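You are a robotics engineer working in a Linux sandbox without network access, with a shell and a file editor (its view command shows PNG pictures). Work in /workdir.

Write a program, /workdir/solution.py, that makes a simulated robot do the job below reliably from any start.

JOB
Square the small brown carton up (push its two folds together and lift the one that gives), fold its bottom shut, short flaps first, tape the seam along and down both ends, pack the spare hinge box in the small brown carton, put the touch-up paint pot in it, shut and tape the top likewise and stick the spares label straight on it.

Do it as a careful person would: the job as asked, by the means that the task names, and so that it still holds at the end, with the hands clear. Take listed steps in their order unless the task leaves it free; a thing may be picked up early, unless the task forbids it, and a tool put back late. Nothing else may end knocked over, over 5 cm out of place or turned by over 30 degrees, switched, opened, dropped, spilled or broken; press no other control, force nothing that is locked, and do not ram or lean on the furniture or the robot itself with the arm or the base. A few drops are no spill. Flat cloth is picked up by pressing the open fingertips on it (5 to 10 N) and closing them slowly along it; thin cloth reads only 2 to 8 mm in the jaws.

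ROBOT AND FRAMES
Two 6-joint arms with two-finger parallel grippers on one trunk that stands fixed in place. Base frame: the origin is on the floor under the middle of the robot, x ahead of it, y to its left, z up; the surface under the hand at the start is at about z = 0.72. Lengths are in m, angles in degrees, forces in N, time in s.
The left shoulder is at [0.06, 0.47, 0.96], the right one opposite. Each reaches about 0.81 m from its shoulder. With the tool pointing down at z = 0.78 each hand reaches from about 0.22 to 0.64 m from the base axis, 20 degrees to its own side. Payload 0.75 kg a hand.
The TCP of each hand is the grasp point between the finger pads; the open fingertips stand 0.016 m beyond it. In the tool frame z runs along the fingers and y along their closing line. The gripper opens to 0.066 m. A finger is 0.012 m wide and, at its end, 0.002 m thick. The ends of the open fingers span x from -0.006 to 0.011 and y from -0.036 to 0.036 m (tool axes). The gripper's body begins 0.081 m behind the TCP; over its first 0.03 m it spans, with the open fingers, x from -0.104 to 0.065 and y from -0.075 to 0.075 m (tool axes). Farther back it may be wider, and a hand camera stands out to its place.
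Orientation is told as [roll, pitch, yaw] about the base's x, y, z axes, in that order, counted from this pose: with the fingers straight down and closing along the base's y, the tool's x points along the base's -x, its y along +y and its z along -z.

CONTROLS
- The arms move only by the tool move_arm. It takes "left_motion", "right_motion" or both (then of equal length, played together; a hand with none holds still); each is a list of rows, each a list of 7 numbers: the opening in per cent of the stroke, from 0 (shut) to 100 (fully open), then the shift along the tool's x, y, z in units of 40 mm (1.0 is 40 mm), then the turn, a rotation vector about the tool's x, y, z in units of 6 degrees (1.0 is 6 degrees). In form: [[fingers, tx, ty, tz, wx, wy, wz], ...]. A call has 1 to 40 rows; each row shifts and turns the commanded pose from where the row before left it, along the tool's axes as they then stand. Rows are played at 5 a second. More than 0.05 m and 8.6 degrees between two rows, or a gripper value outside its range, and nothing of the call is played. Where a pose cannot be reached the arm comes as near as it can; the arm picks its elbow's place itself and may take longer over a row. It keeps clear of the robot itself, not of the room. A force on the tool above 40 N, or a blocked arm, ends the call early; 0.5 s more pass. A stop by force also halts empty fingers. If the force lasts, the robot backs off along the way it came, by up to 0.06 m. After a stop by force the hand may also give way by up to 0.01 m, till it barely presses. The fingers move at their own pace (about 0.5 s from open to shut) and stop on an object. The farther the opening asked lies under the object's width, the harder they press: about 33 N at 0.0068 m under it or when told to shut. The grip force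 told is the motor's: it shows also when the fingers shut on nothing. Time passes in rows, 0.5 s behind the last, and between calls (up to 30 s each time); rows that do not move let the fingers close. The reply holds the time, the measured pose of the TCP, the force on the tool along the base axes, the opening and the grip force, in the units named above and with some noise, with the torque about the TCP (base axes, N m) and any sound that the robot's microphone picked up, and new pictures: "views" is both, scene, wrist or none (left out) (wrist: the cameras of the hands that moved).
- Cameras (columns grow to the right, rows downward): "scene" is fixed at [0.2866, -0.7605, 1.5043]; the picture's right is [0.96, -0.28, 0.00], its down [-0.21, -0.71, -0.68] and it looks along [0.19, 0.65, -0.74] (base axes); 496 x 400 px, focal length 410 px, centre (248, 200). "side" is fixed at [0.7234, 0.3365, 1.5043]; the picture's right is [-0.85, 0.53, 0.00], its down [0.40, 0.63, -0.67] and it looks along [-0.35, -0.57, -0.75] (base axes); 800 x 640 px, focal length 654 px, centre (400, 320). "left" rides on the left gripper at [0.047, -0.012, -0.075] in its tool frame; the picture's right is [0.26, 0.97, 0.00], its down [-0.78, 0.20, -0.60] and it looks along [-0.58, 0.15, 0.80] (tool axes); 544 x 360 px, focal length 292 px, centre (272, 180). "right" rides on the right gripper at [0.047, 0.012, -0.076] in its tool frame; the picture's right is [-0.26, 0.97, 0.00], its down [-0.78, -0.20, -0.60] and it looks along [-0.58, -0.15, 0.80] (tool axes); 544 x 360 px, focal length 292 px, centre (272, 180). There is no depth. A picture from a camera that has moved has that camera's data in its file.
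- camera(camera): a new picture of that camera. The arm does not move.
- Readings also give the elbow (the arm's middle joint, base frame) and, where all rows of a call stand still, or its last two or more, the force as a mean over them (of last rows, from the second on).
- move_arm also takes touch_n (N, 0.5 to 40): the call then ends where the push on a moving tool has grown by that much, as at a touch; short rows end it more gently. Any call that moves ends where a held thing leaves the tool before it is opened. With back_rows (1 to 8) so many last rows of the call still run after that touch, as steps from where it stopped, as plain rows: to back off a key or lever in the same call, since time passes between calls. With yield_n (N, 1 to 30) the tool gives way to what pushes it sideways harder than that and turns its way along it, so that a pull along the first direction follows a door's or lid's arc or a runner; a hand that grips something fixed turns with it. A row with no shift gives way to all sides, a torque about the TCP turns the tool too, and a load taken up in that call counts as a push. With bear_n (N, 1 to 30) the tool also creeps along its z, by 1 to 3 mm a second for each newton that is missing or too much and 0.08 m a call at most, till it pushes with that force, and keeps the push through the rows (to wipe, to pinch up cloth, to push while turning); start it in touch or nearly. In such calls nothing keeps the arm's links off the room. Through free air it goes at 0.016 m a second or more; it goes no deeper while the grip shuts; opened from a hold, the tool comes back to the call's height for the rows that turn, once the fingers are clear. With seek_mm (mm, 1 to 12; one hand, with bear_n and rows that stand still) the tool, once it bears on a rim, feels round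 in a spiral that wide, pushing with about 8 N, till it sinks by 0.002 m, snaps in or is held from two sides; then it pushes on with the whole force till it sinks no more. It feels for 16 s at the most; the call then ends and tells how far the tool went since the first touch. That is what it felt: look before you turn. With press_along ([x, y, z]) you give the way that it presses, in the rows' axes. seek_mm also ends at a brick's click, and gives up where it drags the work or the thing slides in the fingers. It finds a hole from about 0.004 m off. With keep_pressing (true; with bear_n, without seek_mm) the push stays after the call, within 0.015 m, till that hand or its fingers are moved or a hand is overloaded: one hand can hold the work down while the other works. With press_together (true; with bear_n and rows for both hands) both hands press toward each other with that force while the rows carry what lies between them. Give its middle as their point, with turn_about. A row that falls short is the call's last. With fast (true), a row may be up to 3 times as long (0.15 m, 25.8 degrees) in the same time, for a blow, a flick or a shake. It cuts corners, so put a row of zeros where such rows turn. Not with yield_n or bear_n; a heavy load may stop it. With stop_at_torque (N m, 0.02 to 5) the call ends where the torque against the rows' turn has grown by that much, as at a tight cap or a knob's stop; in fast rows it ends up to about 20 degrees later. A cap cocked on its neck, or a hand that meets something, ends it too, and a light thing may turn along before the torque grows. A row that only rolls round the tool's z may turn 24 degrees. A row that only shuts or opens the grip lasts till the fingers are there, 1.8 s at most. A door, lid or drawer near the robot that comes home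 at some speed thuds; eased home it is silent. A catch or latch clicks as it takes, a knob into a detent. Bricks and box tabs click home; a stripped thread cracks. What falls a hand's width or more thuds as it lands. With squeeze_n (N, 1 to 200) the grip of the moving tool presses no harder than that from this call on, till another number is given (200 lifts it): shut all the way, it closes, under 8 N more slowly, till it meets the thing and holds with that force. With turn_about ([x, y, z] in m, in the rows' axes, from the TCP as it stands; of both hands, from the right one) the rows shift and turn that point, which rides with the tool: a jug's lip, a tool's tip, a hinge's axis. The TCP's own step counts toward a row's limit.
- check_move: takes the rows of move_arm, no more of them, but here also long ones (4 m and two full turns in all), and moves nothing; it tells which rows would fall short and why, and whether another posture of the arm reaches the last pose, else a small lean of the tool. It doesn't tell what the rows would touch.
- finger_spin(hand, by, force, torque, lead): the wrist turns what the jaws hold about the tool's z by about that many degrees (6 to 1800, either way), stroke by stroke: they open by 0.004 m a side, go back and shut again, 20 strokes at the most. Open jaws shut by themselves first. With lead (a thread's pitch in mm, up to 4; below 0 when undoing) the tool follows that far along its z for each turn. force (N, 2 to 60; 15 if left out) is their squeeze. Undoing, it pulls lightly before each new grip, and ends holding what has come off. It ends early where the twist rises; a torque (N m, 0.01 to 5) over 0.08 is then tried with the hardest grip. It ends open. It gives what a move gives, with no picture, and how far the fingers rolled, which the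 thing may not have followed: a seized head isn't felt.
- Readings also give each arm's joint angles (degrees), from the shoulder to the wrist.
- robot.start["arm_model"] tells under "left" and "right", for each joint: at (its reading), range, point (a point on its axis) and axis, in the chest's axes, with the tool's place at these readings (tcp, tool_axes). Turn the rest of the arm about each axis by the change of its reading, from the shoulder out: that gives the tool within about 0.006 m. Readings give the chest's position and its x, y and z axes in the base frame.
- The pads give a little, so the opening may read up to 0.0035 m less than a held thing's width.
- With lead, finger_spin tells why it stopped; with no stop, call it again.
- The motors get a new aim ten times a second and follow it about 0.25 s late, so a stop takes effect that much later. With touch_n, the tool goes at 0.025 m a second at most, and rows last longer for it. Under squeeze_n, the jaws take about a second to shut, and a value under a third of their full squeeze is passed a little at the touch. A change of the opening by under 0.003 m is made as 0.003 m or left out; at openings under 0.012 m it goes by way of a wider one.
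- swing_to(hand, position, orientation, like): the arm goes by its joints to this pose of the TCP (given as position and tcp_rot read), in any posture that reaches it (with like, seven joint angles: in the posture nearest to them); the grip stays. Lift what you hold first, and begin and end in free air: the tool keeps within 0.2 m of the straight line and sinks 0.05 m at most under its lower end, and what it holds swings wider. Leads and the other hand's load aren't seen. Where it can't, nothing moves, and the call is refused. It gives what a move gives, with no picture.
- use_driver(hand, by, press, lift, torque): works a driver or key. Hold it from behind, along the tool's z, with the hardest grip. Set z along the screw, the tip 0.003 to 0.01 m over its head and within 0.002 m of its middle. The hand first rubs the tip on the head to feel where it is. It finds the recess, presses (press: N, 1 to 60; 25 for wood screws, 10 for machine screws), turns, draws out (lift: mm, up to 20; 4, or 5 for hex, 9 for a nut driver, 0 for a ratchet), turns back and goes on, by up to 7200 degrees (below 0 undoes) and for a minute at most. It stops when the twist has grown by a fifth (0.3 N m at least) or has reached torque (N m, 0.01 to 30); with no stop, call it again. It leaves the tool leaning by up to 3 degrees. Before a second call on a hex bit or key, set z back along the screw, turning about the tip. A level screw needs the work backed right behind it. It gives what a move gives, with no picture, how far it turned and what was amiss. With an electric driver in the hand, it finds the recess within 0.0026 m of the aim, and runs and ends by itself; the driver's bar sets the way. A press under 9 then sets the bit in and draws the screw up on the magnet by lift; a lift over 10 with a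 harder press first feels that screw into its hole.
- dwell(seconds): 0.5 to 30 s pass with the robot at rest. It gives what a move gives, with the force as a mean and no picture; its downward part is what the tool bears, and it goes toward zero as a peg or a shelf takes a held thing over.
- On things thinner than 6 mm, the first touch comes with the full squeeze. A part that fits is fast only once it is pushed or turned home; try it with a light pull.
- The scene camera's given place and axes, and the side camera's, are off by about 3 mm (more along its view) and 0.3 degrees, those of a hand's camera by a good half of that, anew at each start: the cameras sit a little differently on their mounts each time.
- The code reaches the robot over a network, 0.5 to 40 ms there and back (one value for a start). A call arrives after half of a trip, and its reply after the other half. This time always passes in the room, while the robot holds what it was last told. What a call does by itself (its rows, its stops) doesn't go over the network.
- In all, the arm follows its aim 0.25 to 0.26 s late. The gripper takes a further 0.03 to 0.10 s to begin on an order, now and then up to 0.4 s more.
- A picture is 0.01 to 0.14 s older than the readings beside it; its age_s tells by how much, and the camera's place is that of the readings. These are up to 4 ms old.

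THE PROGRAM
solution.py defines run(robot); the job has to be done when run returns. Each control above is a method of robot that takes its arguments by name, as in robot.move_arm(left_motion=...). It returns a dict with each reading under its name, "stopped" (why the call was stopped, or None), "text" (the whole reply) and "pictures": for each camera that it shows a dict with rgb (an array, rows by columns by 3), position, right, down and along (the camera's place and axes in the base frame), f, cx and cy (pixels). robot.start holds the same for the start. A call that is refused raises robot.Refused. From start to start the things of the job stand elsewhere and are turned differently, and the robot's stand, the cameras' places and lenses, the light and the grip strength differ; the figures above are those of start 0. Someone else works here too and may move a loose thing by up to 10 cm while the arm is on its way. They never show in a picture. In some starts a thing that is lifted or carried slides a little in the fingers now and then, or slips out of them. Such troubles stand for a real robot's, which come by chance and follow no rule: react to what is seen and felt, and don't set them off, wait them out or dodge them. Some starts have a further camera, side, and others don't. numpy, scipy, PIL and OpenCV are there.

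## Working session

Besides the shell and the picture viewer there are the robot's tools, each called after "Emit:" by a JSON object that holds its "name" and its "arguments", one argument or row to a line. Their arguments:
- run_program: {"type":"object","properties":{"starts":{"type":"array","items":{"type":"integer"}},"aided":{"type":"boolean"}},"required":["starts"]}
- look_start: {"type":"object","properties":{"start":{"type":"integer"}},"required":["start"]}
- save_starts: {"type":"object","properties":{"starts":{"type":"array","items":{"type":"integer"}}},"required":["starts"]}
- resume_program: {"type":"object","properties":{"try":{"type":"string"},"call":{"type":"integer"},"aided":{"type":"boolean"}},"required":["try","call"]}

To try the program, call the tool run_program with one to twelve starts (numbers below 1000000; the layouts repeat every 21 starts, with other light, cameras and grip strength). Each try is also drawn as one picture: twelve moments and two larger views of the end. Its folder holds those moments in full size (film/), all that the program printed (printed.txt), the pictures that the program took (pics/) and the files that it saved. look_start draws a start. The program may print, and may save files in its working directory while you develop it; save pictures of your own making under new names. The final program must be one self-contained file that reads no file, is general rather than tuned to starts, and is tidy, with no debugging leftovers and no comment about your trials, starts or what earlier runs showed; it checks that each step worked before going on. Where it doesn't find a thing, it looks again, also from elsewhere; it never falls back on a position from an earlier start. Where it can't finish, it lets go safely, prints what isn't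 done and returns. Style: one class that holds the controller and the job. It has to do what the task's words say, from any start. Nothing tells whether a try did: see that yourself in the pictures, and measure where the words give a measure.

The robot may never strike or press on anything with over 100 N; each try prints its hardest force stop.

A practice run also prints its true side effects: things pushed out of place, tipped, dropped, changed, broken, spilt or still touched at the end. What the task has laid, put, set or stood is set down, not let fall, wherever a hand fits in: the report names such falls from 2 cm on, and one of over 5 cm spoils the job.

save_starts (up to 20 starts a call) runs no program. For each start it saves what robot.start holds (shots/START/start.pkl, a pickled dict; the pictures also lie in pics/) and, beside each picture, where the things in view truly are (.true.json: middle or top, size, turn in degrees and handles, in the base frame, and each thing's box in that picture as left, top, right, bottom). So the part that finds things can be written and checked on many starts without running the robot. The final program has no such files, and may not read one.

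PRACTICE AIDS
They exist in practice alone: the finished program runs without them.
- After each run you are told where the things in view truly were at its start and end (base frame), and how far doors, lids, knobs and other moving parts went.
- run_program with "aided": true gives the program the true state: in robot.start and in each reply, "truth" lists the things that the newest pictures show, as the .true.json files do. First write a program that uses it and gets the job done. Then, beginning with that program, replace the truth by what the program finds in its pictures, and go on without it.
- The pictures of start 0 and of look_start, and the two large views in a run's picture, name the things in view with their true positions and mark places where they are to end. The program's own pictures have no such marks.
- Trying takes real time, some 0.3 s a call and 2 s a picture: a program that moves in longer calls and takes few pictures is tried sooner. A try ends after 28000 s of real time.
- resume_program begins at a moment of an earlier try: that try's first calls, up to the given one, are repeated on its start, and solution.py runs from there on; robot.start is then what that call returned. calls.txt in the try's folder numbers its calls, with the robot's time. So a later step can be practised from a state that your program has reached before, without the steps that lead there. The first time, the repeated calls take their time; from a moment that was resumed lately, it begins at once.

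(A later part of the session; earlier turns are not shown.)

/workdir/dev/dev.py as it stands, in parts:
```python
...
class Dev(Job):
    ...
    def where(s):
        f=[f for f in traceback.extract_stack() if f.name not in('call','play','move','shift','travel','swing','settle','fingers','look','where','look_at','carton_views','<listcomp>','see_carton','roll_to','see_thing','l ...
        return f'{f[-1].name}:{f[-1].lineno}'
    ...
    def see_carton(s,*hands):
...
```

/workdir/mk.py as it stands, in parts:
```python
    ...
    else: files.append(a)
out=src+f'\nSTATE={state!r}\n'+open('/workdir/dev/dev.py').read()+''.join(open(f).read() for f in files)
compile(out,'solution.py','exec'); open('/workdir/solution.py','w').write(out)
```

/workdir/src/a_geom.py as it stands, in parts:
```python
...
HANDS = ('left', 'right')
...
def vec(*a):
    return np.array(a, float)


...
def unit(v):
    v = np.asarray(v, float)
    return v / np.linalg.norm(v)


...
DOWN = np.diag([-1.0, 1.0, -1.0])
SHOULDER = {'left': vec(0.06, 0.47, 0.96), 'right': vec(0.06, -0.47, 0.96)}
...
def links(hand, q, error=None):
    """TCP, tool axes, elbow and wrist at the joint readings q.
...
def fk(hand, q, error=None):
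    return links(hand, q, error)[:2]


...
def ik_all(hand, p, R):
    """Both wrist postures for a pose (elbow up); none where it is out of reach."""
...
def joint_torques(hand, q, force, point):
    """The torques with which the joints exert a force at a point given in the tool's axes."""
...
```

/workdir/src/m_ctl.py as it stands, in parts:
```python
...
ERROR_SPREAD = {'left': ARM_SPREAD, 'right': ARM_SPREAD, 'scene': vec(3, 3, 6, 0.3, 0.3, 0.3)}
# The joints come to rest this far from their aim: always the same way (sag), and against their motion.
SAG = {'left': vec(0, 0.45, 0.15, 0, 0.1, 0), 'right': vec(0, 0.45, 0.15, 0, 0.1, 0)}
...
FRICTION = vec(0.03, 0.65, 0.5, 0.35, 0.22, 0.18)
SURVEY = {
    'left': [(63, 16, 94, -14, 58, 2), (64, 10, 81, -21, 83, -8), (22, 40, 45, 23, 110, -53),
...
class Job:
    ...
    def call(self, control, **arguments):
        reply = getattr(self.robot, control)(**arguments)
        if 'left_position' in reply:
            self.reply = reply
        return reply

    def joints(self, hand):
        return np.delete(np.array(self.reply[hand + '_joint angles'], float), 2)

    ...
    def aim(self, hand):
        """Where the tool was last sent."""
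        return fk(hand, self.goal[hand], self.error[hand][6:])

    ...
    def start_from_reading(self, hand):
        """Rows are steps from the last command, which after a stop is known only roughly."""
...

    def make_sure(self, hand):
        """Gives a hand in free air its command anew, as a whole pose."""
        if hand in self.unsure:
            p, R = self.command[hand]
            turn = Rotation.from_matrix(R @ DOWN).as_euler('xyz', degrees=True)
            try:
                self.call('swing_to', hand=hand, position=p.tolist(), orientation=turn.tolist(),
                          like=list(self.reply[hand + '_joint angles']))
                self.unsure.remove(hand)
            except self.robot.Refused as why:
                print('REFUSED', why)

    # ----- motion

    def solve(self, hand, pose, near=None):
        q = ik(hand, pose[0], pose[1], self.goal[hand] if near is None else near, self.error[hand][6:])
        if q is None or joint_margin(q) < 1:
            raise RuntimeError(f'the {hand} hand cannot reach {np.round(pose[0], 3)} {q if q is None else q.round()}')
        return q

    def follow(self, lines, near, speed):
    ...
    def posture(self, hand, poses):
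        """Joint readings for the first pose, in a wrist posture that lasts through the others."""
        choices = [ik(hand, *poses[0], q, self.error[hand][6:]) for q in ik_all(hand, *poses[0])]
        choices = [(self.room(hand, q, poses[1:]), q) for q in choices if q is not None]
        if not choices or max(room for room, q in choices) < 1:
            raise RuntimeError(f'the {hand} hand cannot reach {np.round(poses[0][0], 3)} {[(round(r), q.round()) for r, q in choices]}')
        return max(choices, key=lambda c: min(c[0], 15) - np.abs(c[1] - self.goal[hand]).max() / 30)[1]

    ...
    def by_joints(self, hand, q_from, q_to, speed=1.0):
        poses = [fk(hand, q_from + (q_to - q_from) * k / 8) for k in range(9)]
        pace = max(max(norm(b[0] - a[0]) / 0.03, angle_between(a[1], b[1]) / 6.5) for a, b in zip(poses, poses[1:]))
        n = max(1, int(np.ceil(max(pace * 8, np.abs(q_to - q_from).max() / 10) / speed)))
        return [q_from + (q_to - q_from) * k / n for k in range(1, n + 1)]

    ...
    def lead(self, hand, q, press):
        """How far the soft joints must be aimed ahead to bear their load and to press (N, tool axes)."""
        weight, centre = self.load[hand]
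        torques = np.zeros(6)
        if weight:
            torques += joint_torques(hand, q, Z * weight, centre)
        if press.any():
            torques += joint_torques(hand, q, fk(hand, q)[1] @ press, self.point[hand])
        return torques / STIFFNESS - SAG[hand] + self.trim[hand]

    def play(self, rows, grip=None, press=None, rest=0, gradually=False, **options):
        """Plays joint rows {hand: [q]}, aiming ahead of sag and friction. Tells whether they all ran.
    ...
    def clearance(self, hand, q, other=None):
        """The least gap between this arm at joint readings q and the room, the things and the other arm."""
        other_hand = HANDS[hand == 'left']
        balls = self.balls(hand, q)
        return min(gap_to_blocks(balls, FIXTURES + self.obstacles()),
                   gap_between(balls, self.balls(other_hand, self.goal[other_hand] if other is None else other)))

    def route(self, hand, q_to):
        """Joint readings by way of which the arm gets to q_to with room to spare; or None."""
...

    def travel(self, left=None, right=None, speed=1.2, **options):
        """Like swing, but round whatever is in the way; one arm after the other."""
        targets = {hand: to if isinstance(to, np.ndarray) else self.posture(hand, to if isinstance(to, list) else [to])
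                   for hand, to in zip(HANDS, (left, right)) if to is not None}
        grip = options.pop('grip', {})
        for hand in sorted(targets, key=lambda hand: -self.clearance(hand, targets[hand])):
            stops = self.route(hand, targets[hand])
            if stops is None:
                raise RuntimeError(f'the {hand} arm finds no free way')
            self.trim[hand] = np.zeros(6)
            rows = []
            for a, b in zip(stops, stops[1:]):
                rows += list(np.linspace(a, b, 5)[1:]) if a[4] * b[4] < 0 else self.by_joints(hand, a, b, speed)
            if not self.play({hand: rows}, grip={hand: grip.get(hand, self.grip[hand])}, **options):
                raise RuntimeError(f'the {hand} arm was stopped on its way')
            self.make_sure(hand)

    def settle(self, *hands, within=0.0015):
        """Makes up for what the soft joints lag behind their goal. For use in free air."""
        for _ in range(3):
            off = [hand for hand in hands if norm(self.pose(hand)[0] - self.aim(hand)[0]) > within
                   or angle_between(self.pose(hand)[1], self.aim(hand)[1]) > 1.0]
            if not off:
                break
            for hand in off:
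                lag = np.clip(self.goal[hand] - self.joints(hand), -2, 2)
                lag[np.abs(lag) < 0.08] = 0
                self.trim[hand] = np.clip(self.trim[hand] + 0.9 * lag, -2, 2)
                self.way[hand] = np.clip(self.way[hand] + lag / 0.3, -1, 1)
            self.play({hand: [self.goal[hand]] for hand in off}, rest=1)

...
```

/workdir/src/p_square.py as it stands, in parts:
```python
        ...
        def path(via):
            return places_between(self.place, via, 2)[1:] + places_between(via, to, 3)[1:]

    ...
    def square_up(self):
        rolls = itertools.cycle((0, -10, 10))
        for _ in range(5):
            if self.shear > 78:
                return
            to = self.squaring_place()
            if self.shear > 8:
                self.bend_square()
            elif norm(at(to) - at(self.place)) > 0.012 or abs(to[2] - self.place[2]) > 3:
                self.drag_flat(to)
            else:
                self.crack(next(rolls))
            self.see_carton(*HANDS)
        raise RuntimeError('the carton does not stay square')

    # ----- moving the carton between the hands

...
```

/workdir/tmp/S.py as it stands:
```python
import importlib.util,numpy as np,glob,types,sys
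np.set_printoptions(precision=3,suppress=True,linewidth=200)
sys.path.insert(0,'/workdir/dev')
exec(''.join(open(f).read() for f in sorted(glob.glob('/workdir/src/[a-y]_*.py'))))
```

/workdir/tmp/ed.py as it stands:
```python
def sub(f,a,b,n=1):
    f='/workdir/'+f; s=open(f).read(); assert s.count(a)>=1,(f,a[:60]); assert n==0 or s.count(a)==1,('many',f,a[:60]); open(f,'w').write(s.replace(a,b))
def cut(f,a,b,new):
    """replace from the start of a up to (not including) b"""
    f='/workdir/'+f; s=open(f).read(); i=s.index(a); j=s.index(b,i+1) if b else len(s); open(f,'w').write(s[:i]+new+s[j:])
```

```bash
cd /workdir && cat > tmp/sag.py <<'E'
exec(open('tmp/S.py').read())
import pickle
for run in sorted(glob.glob('runs/07[2-9]*')+glob.glob('runs/08*')):
  L=pickle.load(open(run+'/log.pkl','rb'))
  for h in HANDS:
    A=[];last=None
    for l in L:
        cmd,q,F,T,unsure,load,goal,way,trim,press,where=l[h]
        if unsure or load or np.any(press) or (last is not None and np.allclose(last,goal)): last=goal; continue
        last=goal
        if not any(k in where for k in('survey','square_up','experiment','find','shut_flaps','shut_and','turn_over','withdraw')): continue
        c=ik_all(h,*cmd)
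        if not c or abs(q[4])<20: continue
        qc=min(c,key=lambda x:np.abs(x-q).sum())
        p,R,e,w=links(h,q); s=SHOULDER[h]; r=unit((w-s)*vec(1,1,0))
        A.append([*(q-qc),*way,(e-s)@r,(w-e)@r,(p-w)@r,joint_torques(h,q,Z,np.zeros(3))[3],joint_torques(h,q,Z,np.zeros(3))[4]])
    A=np.array(A); print(run,h,len(A))
    for j in range(6):
        cols={1:[12,13,14],2:[13,14],3:[15],4:[16]}.get(j,[])
        M=np.column_stack([np.ones(len(A)),A[:,6+j],A[:,cols]]); y=A[:,j]
        k=np.ones(len(A),bool)
        for _ in range(3):
            x=np.linalg.lstsq(M[k],y[k],rcond=None)[0]; r=y-M@x; k=np.abs(r)<3*np.std(r[k])+.02
        r0=y-SAG[h][j]+FRICTION[j]*A[:,6+j]
        if j in(1,2,3,4): print('  q',j+1,x.round(2),'rms',r[k].std().round(2),'now: mean',r0[k].mean().round(2),'rms',r0[k].std().round(2))
E
python3 tmp/sag.py
```

```text
runs/072_start0 left 12
  q 2 [  5.4   -0.84  12.38 -21.16   5.06] rms 0.23 now: mean 0.37 rms 0.5
  q 3 [ -0.89  -0.     6.45 -13.7 ] rms 0.47 now: mean 0.26 rms 0.51
  q 4 [-0.14 -0.12 -2.89] rms 0.12 now: mean -0.15 rms 0.29
  q 5 [ 0.1  -0.29 -6.14] rms 0.26 now: mean 0.06 rms 0.3
runs/072_start0 right 15
  q 2 [  4.66  -0.45   1.66 -14.01   1.02] rms 0.19 now: mean 0.13 rms 0.41
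  q 3 [-0.95 -0.39  4.64  0.76] rms 0.2 now: mean 0.18 rms 0.21
  q 4 [-0.15 -0.13 -1.54] rms 0.11 now: mean -0.21 rms 0.23
  q 5 [ 0.01 -0.15 -1.05] rms 0.13 now: mean -0.06 rms 0.16
runs/072_start10 left 25
  q 2 [-0.77 -0.76  4.08  4.16 -0.42] rms 0.16 now: mean 0.47 rms 0.31
  q 3 [  6.62  -0.51 -21.51   1.08] rms 0.24 now: mean 0.19 rms 0.28
  q 4 [-0.02 -0.12 -2.34] rms 0.16 now: mean -0.01 rms 0.29
  q 5 [ 0.05 -0.19 -3.64] rms 0.26 now: mean 0.05 rms 0.27
runs/072_start10 right 32
  q 2 [-0.59 -0.65  1.78  3.46  1.04] rms 0.15 now: mean 0.07 rms 0.22
  q 3 [  4.32  -0.63 -12.96  -2.47] rms 0.27 now: mean 0.41 rms 0.32
  q 4 [-0.02 -0.12 -1.41] rms 0.12 now: mean -0.11 rms 0.24
  q 5 [-0.07 -0.06 -2.4 ] rms 0.29 now: mean -0.1 rms 0.35
runs/072_start5 left 5
  q 2 [  445.59    -0.06  -249.75 -1338.31 -3675.19] rms 0.0 now: mean 0.45 rms 0.32
  q 3 [-10.62  10.62  63.11 641.35] rms 0.15 now: mean 0.32 rms 0.22
  q 4 [ -4.56  -0.3  289.63] rms 0.01 now: mean -0.09 rms 0.21
  q 5 [  0.84   0.84 375.46] rms 0.21 now: mean -0.18 rms 0.24
runs/072_start5 right 5
  q 2 [   0.62   -0.62   15.19   19.13 -406.06] rms 0.04 now: mean -0.38 rms 0.08
  q 3 [-162.91    1.13  513.09  931.67] rms 0.04 now: mean 0.38 rms 0.18
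  q 4 [  0.7   -0.3  202.92] rms 0.03 now: mean -0.12 rms 0.28
  q 5 [ 0.54  0.54 87.6 ] rms 0.18 now: mean 0.07 rms 0.18
```

```bash
cd /workdir && cat > tmp/sag.py <<'E'
exec(open('tmp/S.py').read())
import pickle
for h in HANDS:
  A=[]
  for run in sorted(glob.glob('runs/07[2-9]*')+glob.glob('runs/08*')):
    L=pickle.load(open(run+'/log.pkl','rb')); last=None
    for l in L:
        cmd,q,F,T,unsure,load,goal,way,trim,press,where=l[h]
        if unsure or load or np.any(press) or (last is not None and np.allclose(last,goal)): last=goal; continue
        last=goal
        c=ik_all(h,*cmd)
        if not c or abs(q[4])<20: continue
        qc=min(c,key=lambda x:np.abs(x-q).sum())
        t=joint_torques(h,q,-Z,vec(0,0,-.12)); w=joint_torques(h,q,-Z,vec(0,0,-.2))
        A.append([*(q-qc),*way,*t])
  A=np.array(A); print(h,len(A))
  for j in range(1,5):
    for const in (1,0):
        M=np.column_stack([np.ones(len(A))*const,A[:,6+j],A[:,12+j]]); y=A[:,j]
        k=np.ones(len(A),bool)
        for _ in range(5):
            x=np.linalg.lstsq(M[k],y[k],rcond=None)[0]; r=y-M@x; k=np.abs(r)<2.5*np.std(r[k])+.02
        r0=y-SAG[h][j]+FRICTION[j]*A[:,6+j]
        print('  q',j+1,x.round(2),'rms',r[k].std().round(2),k.sum(),'now: mean',r0[k].mean().round(2),'rms',r0[k].std().round(2))
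E
python3 tmp/sag.py
```

```text
left 155
  q 2 [-0.28 -0.82  2.72] rms 0.23 145 now: mean 0.47 rms 0.31
  q 2 [ 0.   -0.82  2.1 ] rms 0.23 144 now: mean 0.47 rms 0.3
  q 3 [ 0.47 -0.44  0.08] rms 0.26 151 now: mean 0.33 rms 0.26
  q 3 [ 0.   -0.44  1.67] rms 0.27 150 now: mean 0.33 rms 0.26
  q 4 [-0.   -0.16  6.85] rms 0.28 147 now: mean -0.05 rms 0.36
  q 4 [ 0.   -0.16  6.9 ] rms 0.28 147 now: mean -0.05 rms 0.36
  q 5 [ 0.07 -0.2   2.64] rms 0.24 154 now: mean 0.0 rms 0.26
  q 5 [ 0.   -0.21  3.44] rms 0.24 153 now: mean -0.01 rms 0.26
right 209
  q 2 [ 0.05 -0.64  1.84] rms 0.3 205 now: mean 0.24 rms 0.35
  q 2 [ 0.   -0.65  1.97] rms 0.3 205 now: mean 0.24 rms 0.35
  q 3 [ 0.29 -0.47  0.6 ] rms 0.27 197 now: mean 0.28 rms 0.28
  q 3 [ 0.   -0.47  1.78] rms 0.31 204 now: mean 0.28 rms 0.31
  q 4 [-0.06 -0.16  4.13] rms 0.21 196 now: mean -0.12 rms 0.29
  q 4 [ 0.   -0.16  5.92] rms 0.22 198 now: mean -0.11 rms 0.29
  q 5 [ 0.02 -0.17  3.43] rms 0.23 205 now: mean -0.1 rms 0.26
  q 5 [ 0.   -0.17  3.24] rms 0.24 206 now: mean -0.1 rms 0.26
```

```bash
cd /workdir && cat tmp/ed.py && cat dry.py | head -60 && cat dryall.sh
```

```text
def sub(f,a,b,n=1):
    f='/workdir/'+f; s=open(f).read(); assert s.count(a)>=1,(f,a[:60]); assert n==0 or s.count(a)==1,('many',f,a[:60]); open(f,'w').write(s.replace(a,b))
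def cut(f,a,b,new):
    """replace from the start of a up to (not including) b"""
    f='/workdir/'+f; s=open(f).read(); i=s.index(a); j=s.index(b,i+1) if b else len(s); open(f,'w').write(s[:i]+new+s[j:])
#!/usr/bin/env python3
"""dry.py [start] : run solution.py against a kinematic stand-in (no physics) to catch reach errors"""
import sys,pickle,base64,os,numpy as np,importlib.util,glob,json
from scipy.spatial.transform import Rotation
sp=importlib.util.spec_from_file_location('sol','/workdir/solution.py'); S=importlib.util.module_from_spec(sp); sp.loader.exec_module(S)
os.chdir('/workdir/tmp')
class R:
    class Refused(Exception): pass
    def __init__(s):
        i=int(sys.argv[1]) if len(sys.argv)>1 else 10
        st=pickle.load(open(f'/workdir/shots/{i}/start.pkl','rb')); s.pics=st['pictures']; s.g={}
        s.q={h:np.delete(np.array(st[h+'_joint angles']),2) for h in S.HANDS}
        T={}
        if getattr(S,'STATE',None):
            d=pickle.loads(base64.b64decode(S.STATE)); s.q={h:d['goal'][h].copy() for h in S.HANDS}; s.cmd=dict(d['command'])
        else:
            s.cmd={h:S.fk(h,s.q[h]) for h in S.HANDS}
            for f in glob.glob(f'/workdir/shots/{i}/pics/*.true.json'):
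                for t in json.load(open(f))['things']: T[t['name']]=t
            if 'small brown carton' not in T:
                w=T['small brown carton left wall']; ax=-np.array(w['axis']); p=np.array(w['centre'])-.035*np.cross([0,0,1],ax)
                T['small brown carton']=dict(name='small brown carton',centre=list(p),yaw=S.heading(ax)-90,tilt=0)
            T.setdefault('red tape gun',dict(name='red tape gun',centre=[.47,-.58,.749],yaw=0))
            T.setdefault('carton leaflet',dict(name='carton leaflet',centre=[.68,-.2,.85],yaw=-90))
        s.T=list(T.values()); s.t=0; s.start=s.reply(); s.start['pictures']=s.pics
    def reply(s):
        r=dict(stopped=None,text='time_s: 0',truth=s.T,pictures={},time_s=s.t)
        for h in S.HANDS:
            p,Rm=S.fk(h,s.q[h]); r[h+'_position']=list(p); r[h+'_tcp_rot']=list(Rotation.from_matrix(Rm@S.DOWN).as_euler('xyz',degrees=True))
            r[h+'_joint angles']=list(np.insert(s.q[h],2,0)); r[h+'_opening']=s.g.get(h,.02); r[h+'_wrist_force']=[0,0,0]; r[h+'_torque']=[0,0,0]
        return r
    def move_arm(s,**k):
        for h in S.HANDS:
            for row in k.get(h+'_motion') or []:
                p,Rm=s.cmd[h]; s.cmd[h]=p,Rm=p+Rm@np.array(row[1:4])*.04,Rm@S.rotvec(np.radians(np.array(row[4:])*6))
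                c=S.ik_all(h,p,Rm)
                if c: s.q[h]=min(c,key=lambda q:np.abs(q-s.q[h]).sum())+S.SAG[h]
        s.t+=.5+.2*max(len(k.get(h+'_motion') or []) for h in S.HANDS)
        for h in S.HANDS:
            if k.get(h+'_motion'):
                import traceback; names=[f.name for f in traceback.extract_stack()]
                s.g[h]=max(k[h+'_motion'][-1][0]*.00066,.0217 if 'take_gun' in names else .052 if 'pack' in names else .003)
        return s.reply()
    def swing_to(s,hand,position,orientation,like):
        s.q[hand]=np.delete(np.array(like),2); s.cmd[hand]=S.fk(hand,s.q[hand]); s.t+=2; print('swing_to',hand,s.q[hand].round()); return s.reply()
    def camera(s,camera): r=s.reply(); r['pictures']={camera:s.pics[camera]}; return r
    def dwell(s,seconds): return s.reply()
S.run(R())
#!/bin/bash
cd /workdir; seq 0 19 | xargs -P2 -I{} sh -c './dry.py {} | grep "ERR\|WARN\|BRANCH" | cut -c1-260 | sed "s/^/{}: /"'
```

```bash
cd /workdir && cat > tmp/e1.py <<'E'
import sys; sys.path.insert(0,'/workdir/tmp')
from ed import *
f='src/m_ctl.py'
cut(f,"# The joints come to rest this far","SURVEY = {",'''# The soft joints (N m a degree) give way to a weight that the motors leave unborne (N, at a point on the tool),
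# and come to rest some degrees short of their aim.
STIFFNESS = vec(1.3, 3.2, 3.2, 1.0, 1.0, 0.19)
UNBORNE = 6.0, -Z * 0.14
FRICTION = vec(0.03, 0.7, 0.48, 0.25, 0.2, 0.18)
''')
cut(f,"    def make_sure(self, hand):","    # ----- motion",'''    def send(self, hand, q):
        """Gives a hand in free air its command as a whole pose, in the posture of the joint readings q."""
        way = np.clip(self.way[hand] + (q - self.goal[hand]) / 0.3, -1, 1)
        p, R = fk(hand, q + self.lead(hand, q, np.zeros(3)) + FRICTION * way)
        turn = Rotation.from_matrix(R @ DOWN).as_euler('xyz', degrees=True)
        try:
            reply = self.call('swing_to', hand=hand, position=p.tolist(), orientation=turn.tolist(),
                              like=np.insert(q, 2, 0).tolist())
        except self.robot.Refused as why:
            print('REFUSED', why)
            return False
        if reply['stopped'] or np.abs(self.joints(hand) - q).max() > 20:
            self.start_from_reading(hand)
            return False
        self.command[hand], self.goal[hand], self.way[hand] = (p, R), q, way
        self.unsure.discard(hand)
        return True

''')
cut(f,"        weight, centre = self.load[hand]\n","        if press.any():",'''        torques = sum(joint_torques(hand, q, Z * weight, centre) for weight, centre in (UNBORNE, self.load[hand]) if weight)
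''')
sub(f,"return torques / STIFFNESS - SAG[hand] + self.trim[hand]","return torques / STIFFNESS + self.trim[hand]")
cut(f,"    def travel(self","    def settle(",'''    def take_route(self, hand, stops, speed, **options):
        """Goes through the joint readings of a route. Tells whether the arm got to its end."""
        rows = []
        for a, b in zip(stops, stops[1:]):
            if a[4] * b[4] > 0:
                rows += self.by_joints(hand, a, b, speed)
            elif self.play({hand: rows or [a]}, **options) and (self.send(hand, b) or not self.reply['stopped']):
                rows = list(np.linspace(self.goal[hand], b, 5)[1:])
            else:
                return False
        return self.play({hand: rows}, **options) and np.abs(self.goal[hand] - stops[-1]).max() < 1

    def travel(self, left=None, right=None, speed=1.2, grip=None, **options):
        """Like swing, but round whatever is in the way; one arm after the other."""
        targets = {hand: to if isinstance(to, np.ndarray) else self.posture(hand, to if isinstance(to, list) else [to])
                   for hand, to in zip(HANDS, (left, right)) if to is not None}
        for hand in sorted(targets, key=lambda hand: -self.clearance(hand, targets[hand])):
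            fingers = {hand: (grip or {}).get(hand, self.grip[hand])}
            for _ in range(3):
                self.trim[hand] = np.zeros(6)
                stops = self.route(hand, targets[hand])
                if stops is None:
                    raise RuntimeError(f'the {hand} arm finds no free way')
                if self.take_route(hand, stops, speed, grip=fingers, **options):
                    break
                if self.reply['stopped']:
                    raise RuntimeError(f'the {hand} arm was stopped on its way')
            else:
                raise RuntimeError(f'the {hand} arm does not get to its place')
            if hand in self.unsure:
                self.send(hand, targets[hand])

''')
sub('src/p_square.py',"""        for _ in range(5):
            if self.shear > 78:
                return
            to""","""        for _ in range(10):
            to""")
sub('src/p_square.py',"""            self.see_carton(*HANDS)
        raise RuntimeError('the carton does not stay square')""","""            self.see_carton(*HANDS)
            if self.shear > 78:
                return
        raise RuntimeError('the carton does not stay square')""")
sub('dry.py',"+S.SAG[h]","-S.joint_torques(h,s.q[h],S.Z*6,-S.Z*.14)/S.STIFFNESS")
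sub('dev/dev.py',"'see_thing','let_go')","'see_thing','let_go','take_route','send')")
E
python3 tmp/e1.py && grep -n "SAG\|make_sure" src/*.py dev/dev.py; ./mk.py dev/x.py && time ./dryall.sh
```

```text
real	1m43.464s
user	3m24.375s
sys	0m1.059s
```

Emit:
{"name": "run_program", "arguments": {
  "starts": [0,5,7,11],
  "aided": true
}}

```text
start 0: the program ran to its end; ended at 954 s after 537 calls; force stops 0; side effects: spare hinge box was let fall 4 cm into its place; picture: runs/073_start0/film.png
truly, at the start (base frame, m): small brown carton middle [0.407, -0.115, 0.722], turned -96.0 degrees; spare hinge box middle [0.418, -0.448, 0.741], turned 14.0 degrees; small brown carton inside top [0.363, -0.11, 0.808], turned -96.0 degrees; touch-up paint pot middle [0.558, -0.436, 0.748], turned -112.0 degrees; spares label middle [0.467, 0.099, 0.795], turned -81.0 degrees; small brown carton left bottom flap middle [0.322, -0.07, 0.729], turned to 0.0 degrees (shut 90.0, open 0.0); small brown carton front bottom flap middle [0.314, -0.105, 0.722], turned to 0.0 degrees (shut 90.0, open 0.0); small brown carton left wall middle [0.411, -0.08, 0.729], turned to 2.0 degrees (shut 90.0, open 0.0); small brown carton back wall middle [0.389, -0.284, 0.732], turned to 178.0 degrees (shut 90.0, open 0.0); small brown carton right wall middle [0.385, -0.319, 0.725], turned to 2.0 degrees (shut 90.0, open 0.0); small brown carton back bottom flap middle [0.296, -0.274, 0.732], turned to 0.0 degrees (shut 90.0, open 0.0); small brown carton right bottom flap middle [0.296, -0.309, 0.725], turned to -0.0 degrees (shut 90.0, open 0.0); label feeder middle [0.493, 0.104, 0.757], turned -81.0 degrees; small brown carton back top flap middle [0.482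, -0.294, 0.732], turned to 0.0 degrees (shut 90.0, open 0.0); small brown carton left top flap middle [0.5, -0.089, 0.729], turned to 0.0 degrees (shut 90.0, open 0.0); small brown carton front top flap middle [0.501, -0.125, 0.722], turned to 0.0 degrees (shut 90.0, open 0.0)
truly, at the end (base frame, m): small brown carton middle [0.345, -0.164, 0.772], turned 146.0 degrees; spare hinge box middle [0.42, -0.449, 0.741], turned 15.0 degrees; small brown carton inside top [0.393, -0.092, 0.728], turned 146.0 degrees; touch-up paint pot middle [0.416, -0.05, 0.751], turned -146.0 degrees; spares label middle [0.414, -0.053, 0.825], turned -123.0 degrees; small brown carton front top flap middle [0.369, -0.128, 0.823], turned to 90.3 degrees (shut 90.0, open 0.0); small brown carton left top flap middle [0.455, -0.135, 0.813], turned to 98.7 degrees (shut 90.0, open 0.0)
truly, parts that move: small brown carton left bottom flap turns from 90 (shut) to 0 (open) degrees: 0 at the start, 0 to 171.5 on the way, 100 at the end; small brown carton front bottom flap turns from 90 (shut) to 0 (open) degrees: 0 at the start, -3.5 to 90.8 on the way, 90 at the end; small brown carton left wall turns from 90 (shut) to 0 (open) degrees: 2 at the start, 2 to 135 on the way, 87.8 at the end; small brown carton back wall turns from 90 (shut) to 0 (open) degrees: 178 at the start, 45 to 178 on the way, 92.2 at the end; small brown carton right wall turns from 90 (shut) to 0 (open) degrees: 2 at the start, 2 to 135 on the way, 87.8 at the end; small brown carton back bottom flap turns from 90 (shut) to 0 (open) degrees: 0 at the start, -2.9 to 90.7 on the way, 90 at the end; small brown carton right bottom flap turns from 90 (shut) to 0 (open) degrees: -0 at the start, -0 to 170.8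 on the way, 96.5 at the end; small brown carton back top flap turns from 90 (shut) to 0 (open) degrees: 0 at the start, -0.6 to 90.5 on the way, 90.5 at the end
cal 4211 [-0.2 -0.5 -0.1  1.  -0.3 -0.2] [-0.8 -0.2 -0.3  2.3 -0.2  1.5]
#38 square_up:1058 [336 -107 1] off [1 3 1] 2 
  top C[340 -101 722] -88 t0 w79 [0 5 7] [-5 -6 3]
#62 square_up:1058 [339 -100 0] off [3 -1 -1] 14 
#83 square_up:1058 [338 -192 1] off [-1 -6 1] 91 
#94 stand_up:1149 [338 -100 0] off [3 0 0] 88 
#116 experiment:1679 [345 -100 -91] off [-5 -1 -1] 92 [0 0 0 0]
#129 shut_flaps:1278 [340 -78 -29] off [0 2 1] 89 [0 0 0 0]
#149 shut_flaps:1283 [336 -80 -25] off [-4 -2 4] 88 [-1 112 -1 112]
#164 shut_flaps:1293 [347 -72 -25] off [11 9 0] 88 [91 109 1 109]
#178 shut_flaps:1297 [345 -76 -25] off [-2 -4 0] 88 [91 109 91 109]
#192 gun in hand [-54 -18 -10] GAM 48
#196 gun in hand [-57 -16 -13] GAM 47
steep 95 [ 25.  23.  68.  32.  61. -50.]
#236 shut_and_tape:1420 [344 -74 -24] off [-1 3 0] 88 [91 108 91 108]
#256 turn_over:1443 [345 -79 -4] off [5 1 0] 88 [91 108 91 108]
#288 experiment:1680 [330 -88 12] off [0 -2 0] 88 [1 0 1 0]
#304 STOP pack:1490 stopped in row 6 (right hand): the held thing left the tool; the commanded pose is now the
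#322 experiment:1681 [330 -88 11] off [0 -1 0] 88 [0 0 1 0]
#348 experiment:1681 [330 -88 11] off [0 0 0] 88 [0 0 0 0]
#360 shut_flaps:1278 [380 -92 -34] off [0 -2 0] 88 [1 0 0 0]
#367 STOP fold_short_flaps:1232 stopped in row 8 (left hand): the held thing left the tool; the commanded pose is now the 
#372 STOP fold_short_flaps:1232 stopped in row 8 (right hand): the held thing left the tool; the commanded pose is now the
#382 shut_flaps:1283 [379 -95 -34] off [-1 -4 0] 88 [0 100 0 99]
#397 shut_flaps:1293 [390 -89 -33] off [11 6 1] 88 [90 100 1 99]
#411 shut_flaps:1297 [391 -90 -33] off [1 -1 0] 88 [90 100 90 99]
#425 gun in hand [-54 -17 -7] GAM 49
#429 gun in hand [-56 -16 -10] GAM 49
steep 104 [ 16.  34.  69.  39.  59. -54.]
#468 shut_and_tape:1420 [391 -90 -33] off [0 1 0] 88 [90 100 90 99]
  moved gun [-4 3 0]
#498 experiment:1682 [391 -90 -33] off [0 0 0] 88 [90 100 90 99]
  moved feeder [19 3 0]
#535 experiment:1682 [390 -90 -34] off [-1 -1 -1] 88 [90 100 90 99]
  moved feeder [-72 -155 -42]

start 5: the program ran to its end; ended at 208 s after 126 calls; force stops 0; side effects: none; picture: runs/073_start5/film.png
truly, at the start (base frame, m): small brown carton middle [0.46, -0.055, 0.722], turned -90.0 degrees; spare hinge box middle [0.439, -0.411, 0.741], turned 108.0 degrees; small brown carton inside top [0.415, -0.055, 0.808], turned -90.0 degrees; touch-up paint pot middle [0.59, -0.41, 0.748], turned -90.0 degrees; spares label middle [0.544, 0.16, 0.795], turned -90.0 degrees; small brown carton left bottom flap middle [0.37, -0.02, 0.729], turned to 0.0 degrees (shut 90.0, open 0.0); small brown carton front bottom flap middle [0.366, -0.055, 0.722], turned to 0.0 degrees (shut 90.0, open 0.0); small brown carton left wall middle [0.46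, -0.02, 0.729], turned to 2.0 degrees (shut 90.0, open 0.0); small brown carton back bottom flap middle [0.366, -0.225, 0.732], turned to 0.0 degrees (shut 90.0, open 0.0); small brown carton right bottom flap middle [0.37, -0.26, 0.725], turned to -0.0 degrees (shut 90.0, open 0.0); small brown carton back wall middle [0.46, -0.225, 0.732], turned to 178.0 degrees (shut 90.0, open 0.0); label feeder middle [0.57, 0.16, 0.757], turned -90.0 degrees; small brown carton left top flap middle [0.55, -0.02, 0.729], turned to 0.0 degrees (shut 90.0, open 0.0); small brown carton front top flap middle [0.554, -0.055, 0.722], turned to 0.0 degrees (shut 90.0, open 0.0); small brown carton back top flap middle [0.554, -0.225, 0.732], turned to 0.0 degrees (shut 90.0, open 0.0); red tape gun middle [0.471, -0.537, 0.749], turned 0.0 degrees
truly, at the end (base frame, m): small brown carton middle [0.353, 0.125, 0.722], turned -92.0 degrees; spare hinge box middle [0.439, -0.411, 0.741], turned 108.0 degrees; small brown carton inside top [0.308, 0.127, 0.808], turned -92.0 degrees; touch-up paint pot middle [0.59, -0.41, 0.748], turned -90.0 degrees; spares label middle [0.544, 0.16, 0.795], turned -90.0 degrees; small brown carton back bottom flap middle [0.253, -0.014, 0.816], turned to 0.2 degrees (shut 90.0, open 0.0); small brown carton back wall middle [0.347, -0.018, 0.816], turned to 147.8 degrees (shut 90.0, open 0.0); small brown carton left bottom flap middle [0.265, 0.178, 0.771], turned to 0.3 degrees (shut 90.0, open 0.0); small brown carton left wall middle [0.355, 0.174, 0.771], turned to 32.2 degrees (shut 90.0, open 0.0); small brown carton back top flap middle [0.44, -0.022, 0.816], turned to 0.2 degrees (shut 90.0, open 0.0); small brown carton right bottom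 flap middle [0.255, -0.064, 0.767], turned to -0.0 degrees (shut 90.0, open 0.0); small brown carton front bottom flap middle [0.259, 0.129, 0.722], turned to 0.5 degrees (shut 90.0, open 0.0); small brown carton left top flap middle [0.445, 0.17, 0.771], turned to 0.0 degrees (shut 90.0, open 0.0); small brown carton right wall middle [0.345, -0.068, 0.767], turned to 32.2 degrees (shut 90.0, open 0.0); small brown carton right top flap middle [0.434, -0.071, 0.767], turned to 0.1 degrees (shut 90.0, open 0.0); small brown carton front top flap middle [0.446, 0.121, 0.722], turned to 0.2 degrees (shut 90.0, open 0.0)
truly, parts that move: small brown carton left bottom flap turns from 90 (shut) to 0 (open) degrees: 0 at the start, 0 to 0.3 on the way, 0.3 at the end; small brown carton front bottom flap turns from 90 (shut) to 0 (open) degrees: 0 at the start, 0 to 0.5 on the way, 0.5 at the end; small brown carton left wall turns from 90 (shut) to 0 (open) degrees: 2 at the start, 2 to 91.8 on the way, 32.2 at the end; small brown carton back bottom flap turns from 90 (shut) to 0 (open) degrees: 0 at the start, 0 to 0.2 on the way, 0.2 at the end; small brown carton right bottom flap turns from 90 (shut) to 0 (open) degrees: -0 at the start, -0 to -0 on the way, -0 at the end; small brown carton back wall turns from 90 (shut) to 0 (open) degrees: 178 at the start, 88.2 to 178 on the way, 147.8 at the end; small brown carton left top flap turns from 90 (shut) to 0 (open) degrees: 0 at the start, 0 to 0 on the way, 0 at the end; small brown carton front top flap turns from 90 (shut) to 0 (open) degrees: 0 at the start, 0 to 0.2 on the way, 0.2 at the end
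cal 3575 [-0.9  0.   0.2  2.3 -0.7 -0.1] [-1.2 -0.  -0.1  4.2 -1.9  2.6]
#38 square_up:1058 [337 -46 1] off [2 4 1] 2 
#64 square_up:1058 [333 -25 1] off [-4 13 0] 2 
#75 square_up:1058 [338 -53 0] off [3 -3 0] 2 
  top C[348 -46 722] -88 t0 w78 [2 1 6] [-5 -8 2]
#103 square_up:1058 [349 -46 0] off [11 -2 0] 15 
#126 square_up:1058 [353 125 -2] off [4 228 -2] 32 
ERROR ['experiment:1679', 'square_up:1053', 'bend_square:1032', 'plant:972', 'travel:753', 'posture:584'] RuntimeError('the right hand cannot reach [ 0.334 -0.139  0.913] [(-99, array([ 42.,   9., 114.,  29.,  43.,  18.])), (-99, array([  42.,    9.,  114., -151.,  -40., -162.]))]')

start 7: the program ran to its end; ended at 941 s after 524 calls; force stops 0; side effects: none; picture: runs/073_start7/film.png
truly, at the start (base frame, m): small brown carton middle [0.362, -0.089, 0.722], turned -76.0 degrees; spare hinge box middle [0.392, -0.448, 0.741], turned 49.0 degrees; small brown carton inside top [0.319, -0.1, 0.808], turned -76.0 degrees; touch-up paint pot middle [0.536, -0.436, 0.748], turned -85.0 degrees; spares label middle [0.521, 0.103, 0.795], turned -86.0 degrees; small brown carton left wall middle [0.354, -0.055, 0.729], turned to 2.0 degrees (shut 90.0, open 0.0); small brown carton left top flap middle [0.441, -0.033, 0.729], turned to 0.0 degrees (shut 90.0, open 0.0); small brown carton back bottom flap middle [0.312, -0.277, 0.732], turned to 0.0 degrees (shut 90.0, open 0.0); small brown carton left bottom flap middle [0.266, -0.077, 0.729], turned to 0.0 degrees (shut 90.0, open 0.0); small brown carton back wall middle [0.403, -0.254, 0.732], turned to 178.0 degrees (shut 90.0, open 0.0); small brown carton front top flap middle [0.453, -0.066, 0.722], turned to 0.0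 degrees (shut 90.0, open 0.0); small brown carton front bottom flap middle [0.271, -0.112, 0.722], turned to 0.0 degrees (shut 90.0, open 0.0); label feeder middle [0.547, 0.105, 0.757], turned -86.0 degrees; small brown carton right top flap middle [0.499, -0.266, 0.725], turned to -0.0 degrees (shut 90.0, open 0.0); small brown carton back top flap middle [0.494, -0.231, 0.732], turned to 0.0 degrees (shut 90.0, open 0.0); red tape gun middle [0.44, -0.59, 0.749], turned 1.0 degrees
truly, at the end (base frame, m): small brown carton middle [0.35, -0.158, 0.772], turned 148.0 degrees; spare hinge box middle [0.372, -0.119, 0.744], turned 58.0 degrees; small brown carton inside top [0.396, -0.085, 0.728], turned 148.0 degrees; touch-up paint pot middle [0.417, -0.047, 0.751], turned -118.0 degrees; spares label middle [0.412, -0.047, 0.825], turned -122.0 degrees; small brown carton front top flap middle [0.373, -0.121, 0.823], turned to 90.3 degrees (shut 90.0, open 0.0); small brown carton left top flap middle [0.459, -0.126, 0.814], turned to 96.9 degrees (shut 90.0, open 0.0)
truly, parts that move: small brown carton left wall turns from 90 (shut) to 0 (open) degrees: 2 at the start, 2 to 135 on the way, 87.8 at the end; small brown carton left top flap turns from 90 (shut) to 0 (open) degrees: 0 at the start, -0.3 to 165.1 on the way, 96.9 at the end; small brown carton back bottom flap turns from 90 (shut) to 0 (open) degrees: 0 at the start, -0.2 to 90.4 on the way, 90 at the end; small brown carton left bottom flap turns from 90 (shut) to 0 (open) degrees: 0 at the start, 0 to 169.7 on the way, 99 at the end; small brown carton back wall turns from 90 (shut) to 0 (open) degrees: 178 at the start, 45 to 178 on the way, 92.2 at the end; small brown carton front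 top flap turns from 90 (shut) to 0 (open) degrees: 0 at the start, -0.4 to 90.4 on the way, 90.3 at the end; small brown carton front bottom flap turns from 90 (shut) to 0 (open) degrees: 0 at the start, -0.4 to 90.6 on the way, 90 at the end; small brown carton right top flap turns from 90 (shut) to 0 (open) degrees: -0 at the start, -0 to 167.5 on the way, 99.3 at the end
cal 4251 [-0.7  0.  -0.6  3.3 -0.6  1.7] [-0.3  0.3  0.5  0.2  0.3  1. ]
#38 square_up:1058 [333 -77 2] off [-2 3 2] 2 
  top C[335 -69 722] -88 t0 w79 [-1 4 7] [-5 -7 6]
#63 square_up:1058 [334 -68 2] off [1 1 0] 15 
#85 square_up:1058 [332 -172 3] off [-2 -7 1] 91 
#106 experiment:1679 [343 -80 -90] off [-7 0 0] 90 [0 0 0 0]
#121 shut_flaps:1278 [345 -79 -30] off [5 1 0] 91 [0 0 0 0]
#128 STOP fold_short_flaps:1232 stopped in row 9 (left hand): the held thing left the tool; the commanded pose is now the 
#133 STOP fold_short_flaps:1232 stopped in row 8 (right hand): the held thing left the tool; the commanded pose is now the
#143 shut_flaps:1283 [345 -82 -28] off [0 -4 2] 88 [0 104 0 96]
#158 shut_flaps:1293 [357 -74 -26] off [12 8 2] 88 [91 104 1 96]
#172 shut_flaps:1297 [356 -78 -26] off [-1 -3 0] 88 [90 104 90 96]
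#186 gun in hand [-47 -19 -8] GAM 50
#189 gun in hand [-46 -15 -3] GAM 51
steep 95 [ 23.  25.  65.  31.  65. -48.]
#228 shut_and_tape:1420 [356 -71 -25] off [0 7 0] 88 [90 104 90 96]
  moved gun [7 4 -1]
#244 turn_over:1443 [360 -78 -4] off [5 2 0] 88 [90 103 90 96]
#278 experiment:1680 [334 -83 -4] off [5 2 0] 88 [0 0 1 0]
#303 experiment:1681 [334 -85 -4] off [0 -2 0] 88 [0 0 1 0]
#332 experiment:1681 [334 -85 -4] off [0 0 0] 88 [0 0 1 0]
#347 shut_flaps:1278 [380 -86 -34] off [1 4 0] 88 [0 0 0 0]
#354 STOP fold_short_flaps:1232 stopped in row 10 (left hand): the held thing left the tool; the commanded pose is now the
#359 STOP fold_short_flaps:1232 stopped in row 8 (right hand): the held thing left the tool; the commanded pose is now the
#369 shut_flaps:1283 [381 -90 -33] off [1 -4 1] 88 [0 99 0 97]
#387 shut_flaps:1293 [391 -80 -32] off [10 10 1] 88 [90 99 2 97]
#401 shut_flaps:1297 [392 -81 -32] off [1 -1 0] 88 [90 99 90 97]
#415 gun in hand [-45 -19 -9] GAM 51
#418 gun in hand [-45 -16 -4] GAM 52
steep 101 [ 18.  33.  68.  37.  59. -52.]
#455 shut_and_tape:1420 [392 -80 -31] off [0 1 1] 88 [90 99 90 97]
  moved gun [11 5 0]
#487 experiment:1682 [393 -81 -32] off [1 -1 -1] 88 [90 99 90 97]
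  moved feeder [19 -2 0]
#522 experiment:1682 [393 -82 -32] off [0 -1 0] 88 [90 99 90 97]
  moved feeder [-128 -148 -36]

start 11: the program ran to its end; ended at 966 s after 542 calls; force stops 0; side effects: none; picture: runs/073_start11/film.png
truly, at the start (base frame, m): small brown carton middle [0.448, -0.113, 0.722], turned -83.0 degrees; spare hinge box middle [0.4, -0.456, 0.741], turned -5.0 degrees; small brown carton inside top [0.404, -0.118, 0.808], turned -83.0 degrees; touch-up paint pot middle [0.512, -0.449, 0.748], turned -113.0 degrees; spares label middle [0.528, 0.122, 0.795], turned -101.0 degrees; small brown carton left bottom flap middle [0.355, -0.088, 0.729], turned to 0.0 degrees (shut 90.0, open 0.0); small brown carton front bottom flap middle [0.355, -0.123, 0.722], turned to 0.0 degrees (shut 90.0, open 0.0); small brown carton left wall middle [0.444, -0.078, 0.729], turned to 2.0 degrees (shut 90.0, open 0.0); small brown carton back bottom flap middle [0.374, -0.292, 0.732], turned to 0.0 degrees (shut 90.0, open 0.0); small brown carton back wall middle [0.468, -0.282, 0.732], turned to 178.0 degrees (shut 90.0, open 0.0); small brown carton left top flap middle [0.534, -0.068, 0.729], turned to 0.0 degrees (shut 90.0, open 0.0); small brown carton back top flap middle [0.561, -0.271, 0.732], turned to 0.0 degrees (shut 90.0, open 0.0); small brown carton front top flap middle [0.542, -0.102, 0.722], turned to 0.0 degrees (shut 90.0, open 0.0); label feeder middle [0.554, 0.117, 0.757], turned -101.0 degrees; red tape gun middle [0.471, -0.62, 0.749], turned -4.0 degrees; carton leaflet middle [0.71, -0.291, 0.853], turned -81.0 degrees
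truly, at the end (base frame, m): small brown carton middle [0.329, -0.165, 0.772], turned 146.0 degrees; spare hinge box middle [0.348, -0.122, 0.744], turned -124.0 degrees; touch-up paint pot middle [0.4, -0.055, 0.751], turned -146.0 degrees; spares label middle [0.399, -0.052, 0.825], turned -124.0 degrees; small brown carton front top flap middle [0.353, -0.129, 0.823], turned to 90.4 degrees (shut 90.0, open 0.0); small brown carton left top flap middle [0.44, -0.136, 0.812], turned to 99.0 degrees (shut 90.0, open 0.0)
truly, parts that move: small brown carton left bottom flap turns from 90 (shut) to 0 (open) degrees: 0 at the start, -0.1 to 169.3 on the way, 98.8 at the end; small brown carton front bottom flap turns from 90 (shut) to 0 (open) degrees: 0 at the start, -3.2 to 90.6 on the way, 90 at the end; small brown carton left wall turns from 90 (shut) to 0 (open) degrees: 2 at the start, 2 to 135 on the way, 87.7 at the end; small brown carton back bottom flap turns from 90 (shut) to 0 (open) degrees: 0 at the start, -3 to 90.6 on the way, 90 at the end; small brown carton back wall turns from 90 (shut) to 0 (open) degrees: 178 at the start, 45 to 178 on the way, 92.3 at the end; small brown carton left top flap turns from 90 (shut) to 0 (open) degrees: 0 at the start, 0 to 168.4 on the way, 99 at the end; small brown carton back top flap turns from 90 (shut) to 0 (open) degrees: 0 at the start, -0.1 to 90.5 on the way, 90.5 at the end; small brown carton front top flap turns from 90 (shut) to 0 (open) degrees: 0 at the start, -0.5 to 90.5 on the way, 90.4 at the end
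cal 3470 [ 0.7  0.5  0.  -3.7  0.5 -0.8] [ 1.   0.  -0.5 -1.9 -1.5 -0. ]
#38 square_up:1058 [349 -78 -4] off [-1 2 0] 2 
  top C[358 -71 722] -92 t0 w79 [2 4 7] [-5 -7 9]
#62 square_up:1058 [355 -70 -4] off [5 0 0] 15 
#83 square_up:1058 [352 -153 -4] off [-3 -6 0] 91 
#94 stand_up:1149 [343 -72 -1] off [8 -2 -1] 88 
#115 experiment:1679 [352 -73 -92] off [-8 -3 -2] 91 [0 0 0 0]
#130 shut_flaps:1278 [337 -80 -30] off [-3 1 0] 90 [1 0 0 0]
#142 STOP fold_short_flaps:1232 stopped in row 8 (right hand): the held thing left the tool; the commanded pose is now the
#152 shut_flaps:1283 [336 -82 -26] off [-2 -3 4] 88 [-1 112 -1 112]
#170 shut_flaps:1293 [344 -76 -25] off [8 6 1] 88 [91 103 1 102]
#184 shut_flaps:1297 [342 -80 -26] off [-2 -3 0] 88 [91 105 90 102]
#198 gun in hand [-48 -16 3] GAM 42
#201 gun in hand [-53 -14 -7] GAM 41
steep 104 [ 16.  26.  69.  50.  65. -54.]
#241 shut_and_tape:1420 [342 -74 -25] off [-1 5 1] 88 [91 103 90 102]
#261 turn_over:1443 [350 -80 -4] off [-6 0 0] 88 [91 103 90 102]
#295 experiment:1680 [346 -88 -5] off [1 -3 -1] 88 [0 0 1 0]
#328 experiment:1681 [346 -90 -5] off [-1 -3 0] 88 [0 0 1 0]
#355 experiment:1681 [346 -90 -5] off [0 0 0] 88 [0 0 1 0]
#370 shut_flaps:1278 [370 -92 -34] off [1 -2 0] 88 [0 0 1 0]
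#377 STOP fold_short_flaps:1232 stopped in row 9 (left hand): the held thing left the tool; the commanded pose is now the 
#382 STOP fold_short_flaps:1232 stopped in row 8 (right hand): the held thing left the tool; the commanded pose is now the
#392 shut_flaps:1283 [369 -94 -35] off [-2 -2 0] 88 [0 100 0 99]
#410 shut_flaps:1293 [378 -90 -34] off [9 4 1] 88 [90 99 1 99]
#424 shut_flaps:1297 [378 -90 -34] off [1 -1 0] 88 [90 99 90 99]
#435 gun in hand [-50 -15 -2] GAM 45
#438 gun in hand [-54 -15 -13] GAM 44
steep 104 [ 14.  29.  79.  51.  54. -60.]
#475 shut_and_tape:1420 [377 -88 -33] off [-1 3 1] 88 [90 99 90 99]
#503 experiment:1682 [377 -88 -33] off [0 0 0] 88 [90 99 90 99]
  moved feeder [21 -3 0]
#540 experiment:1682 [374 -90 -34] off [-3 -3 0] 88 [90 99 90 99]
  moved feeder [-150 -171 -23]
```

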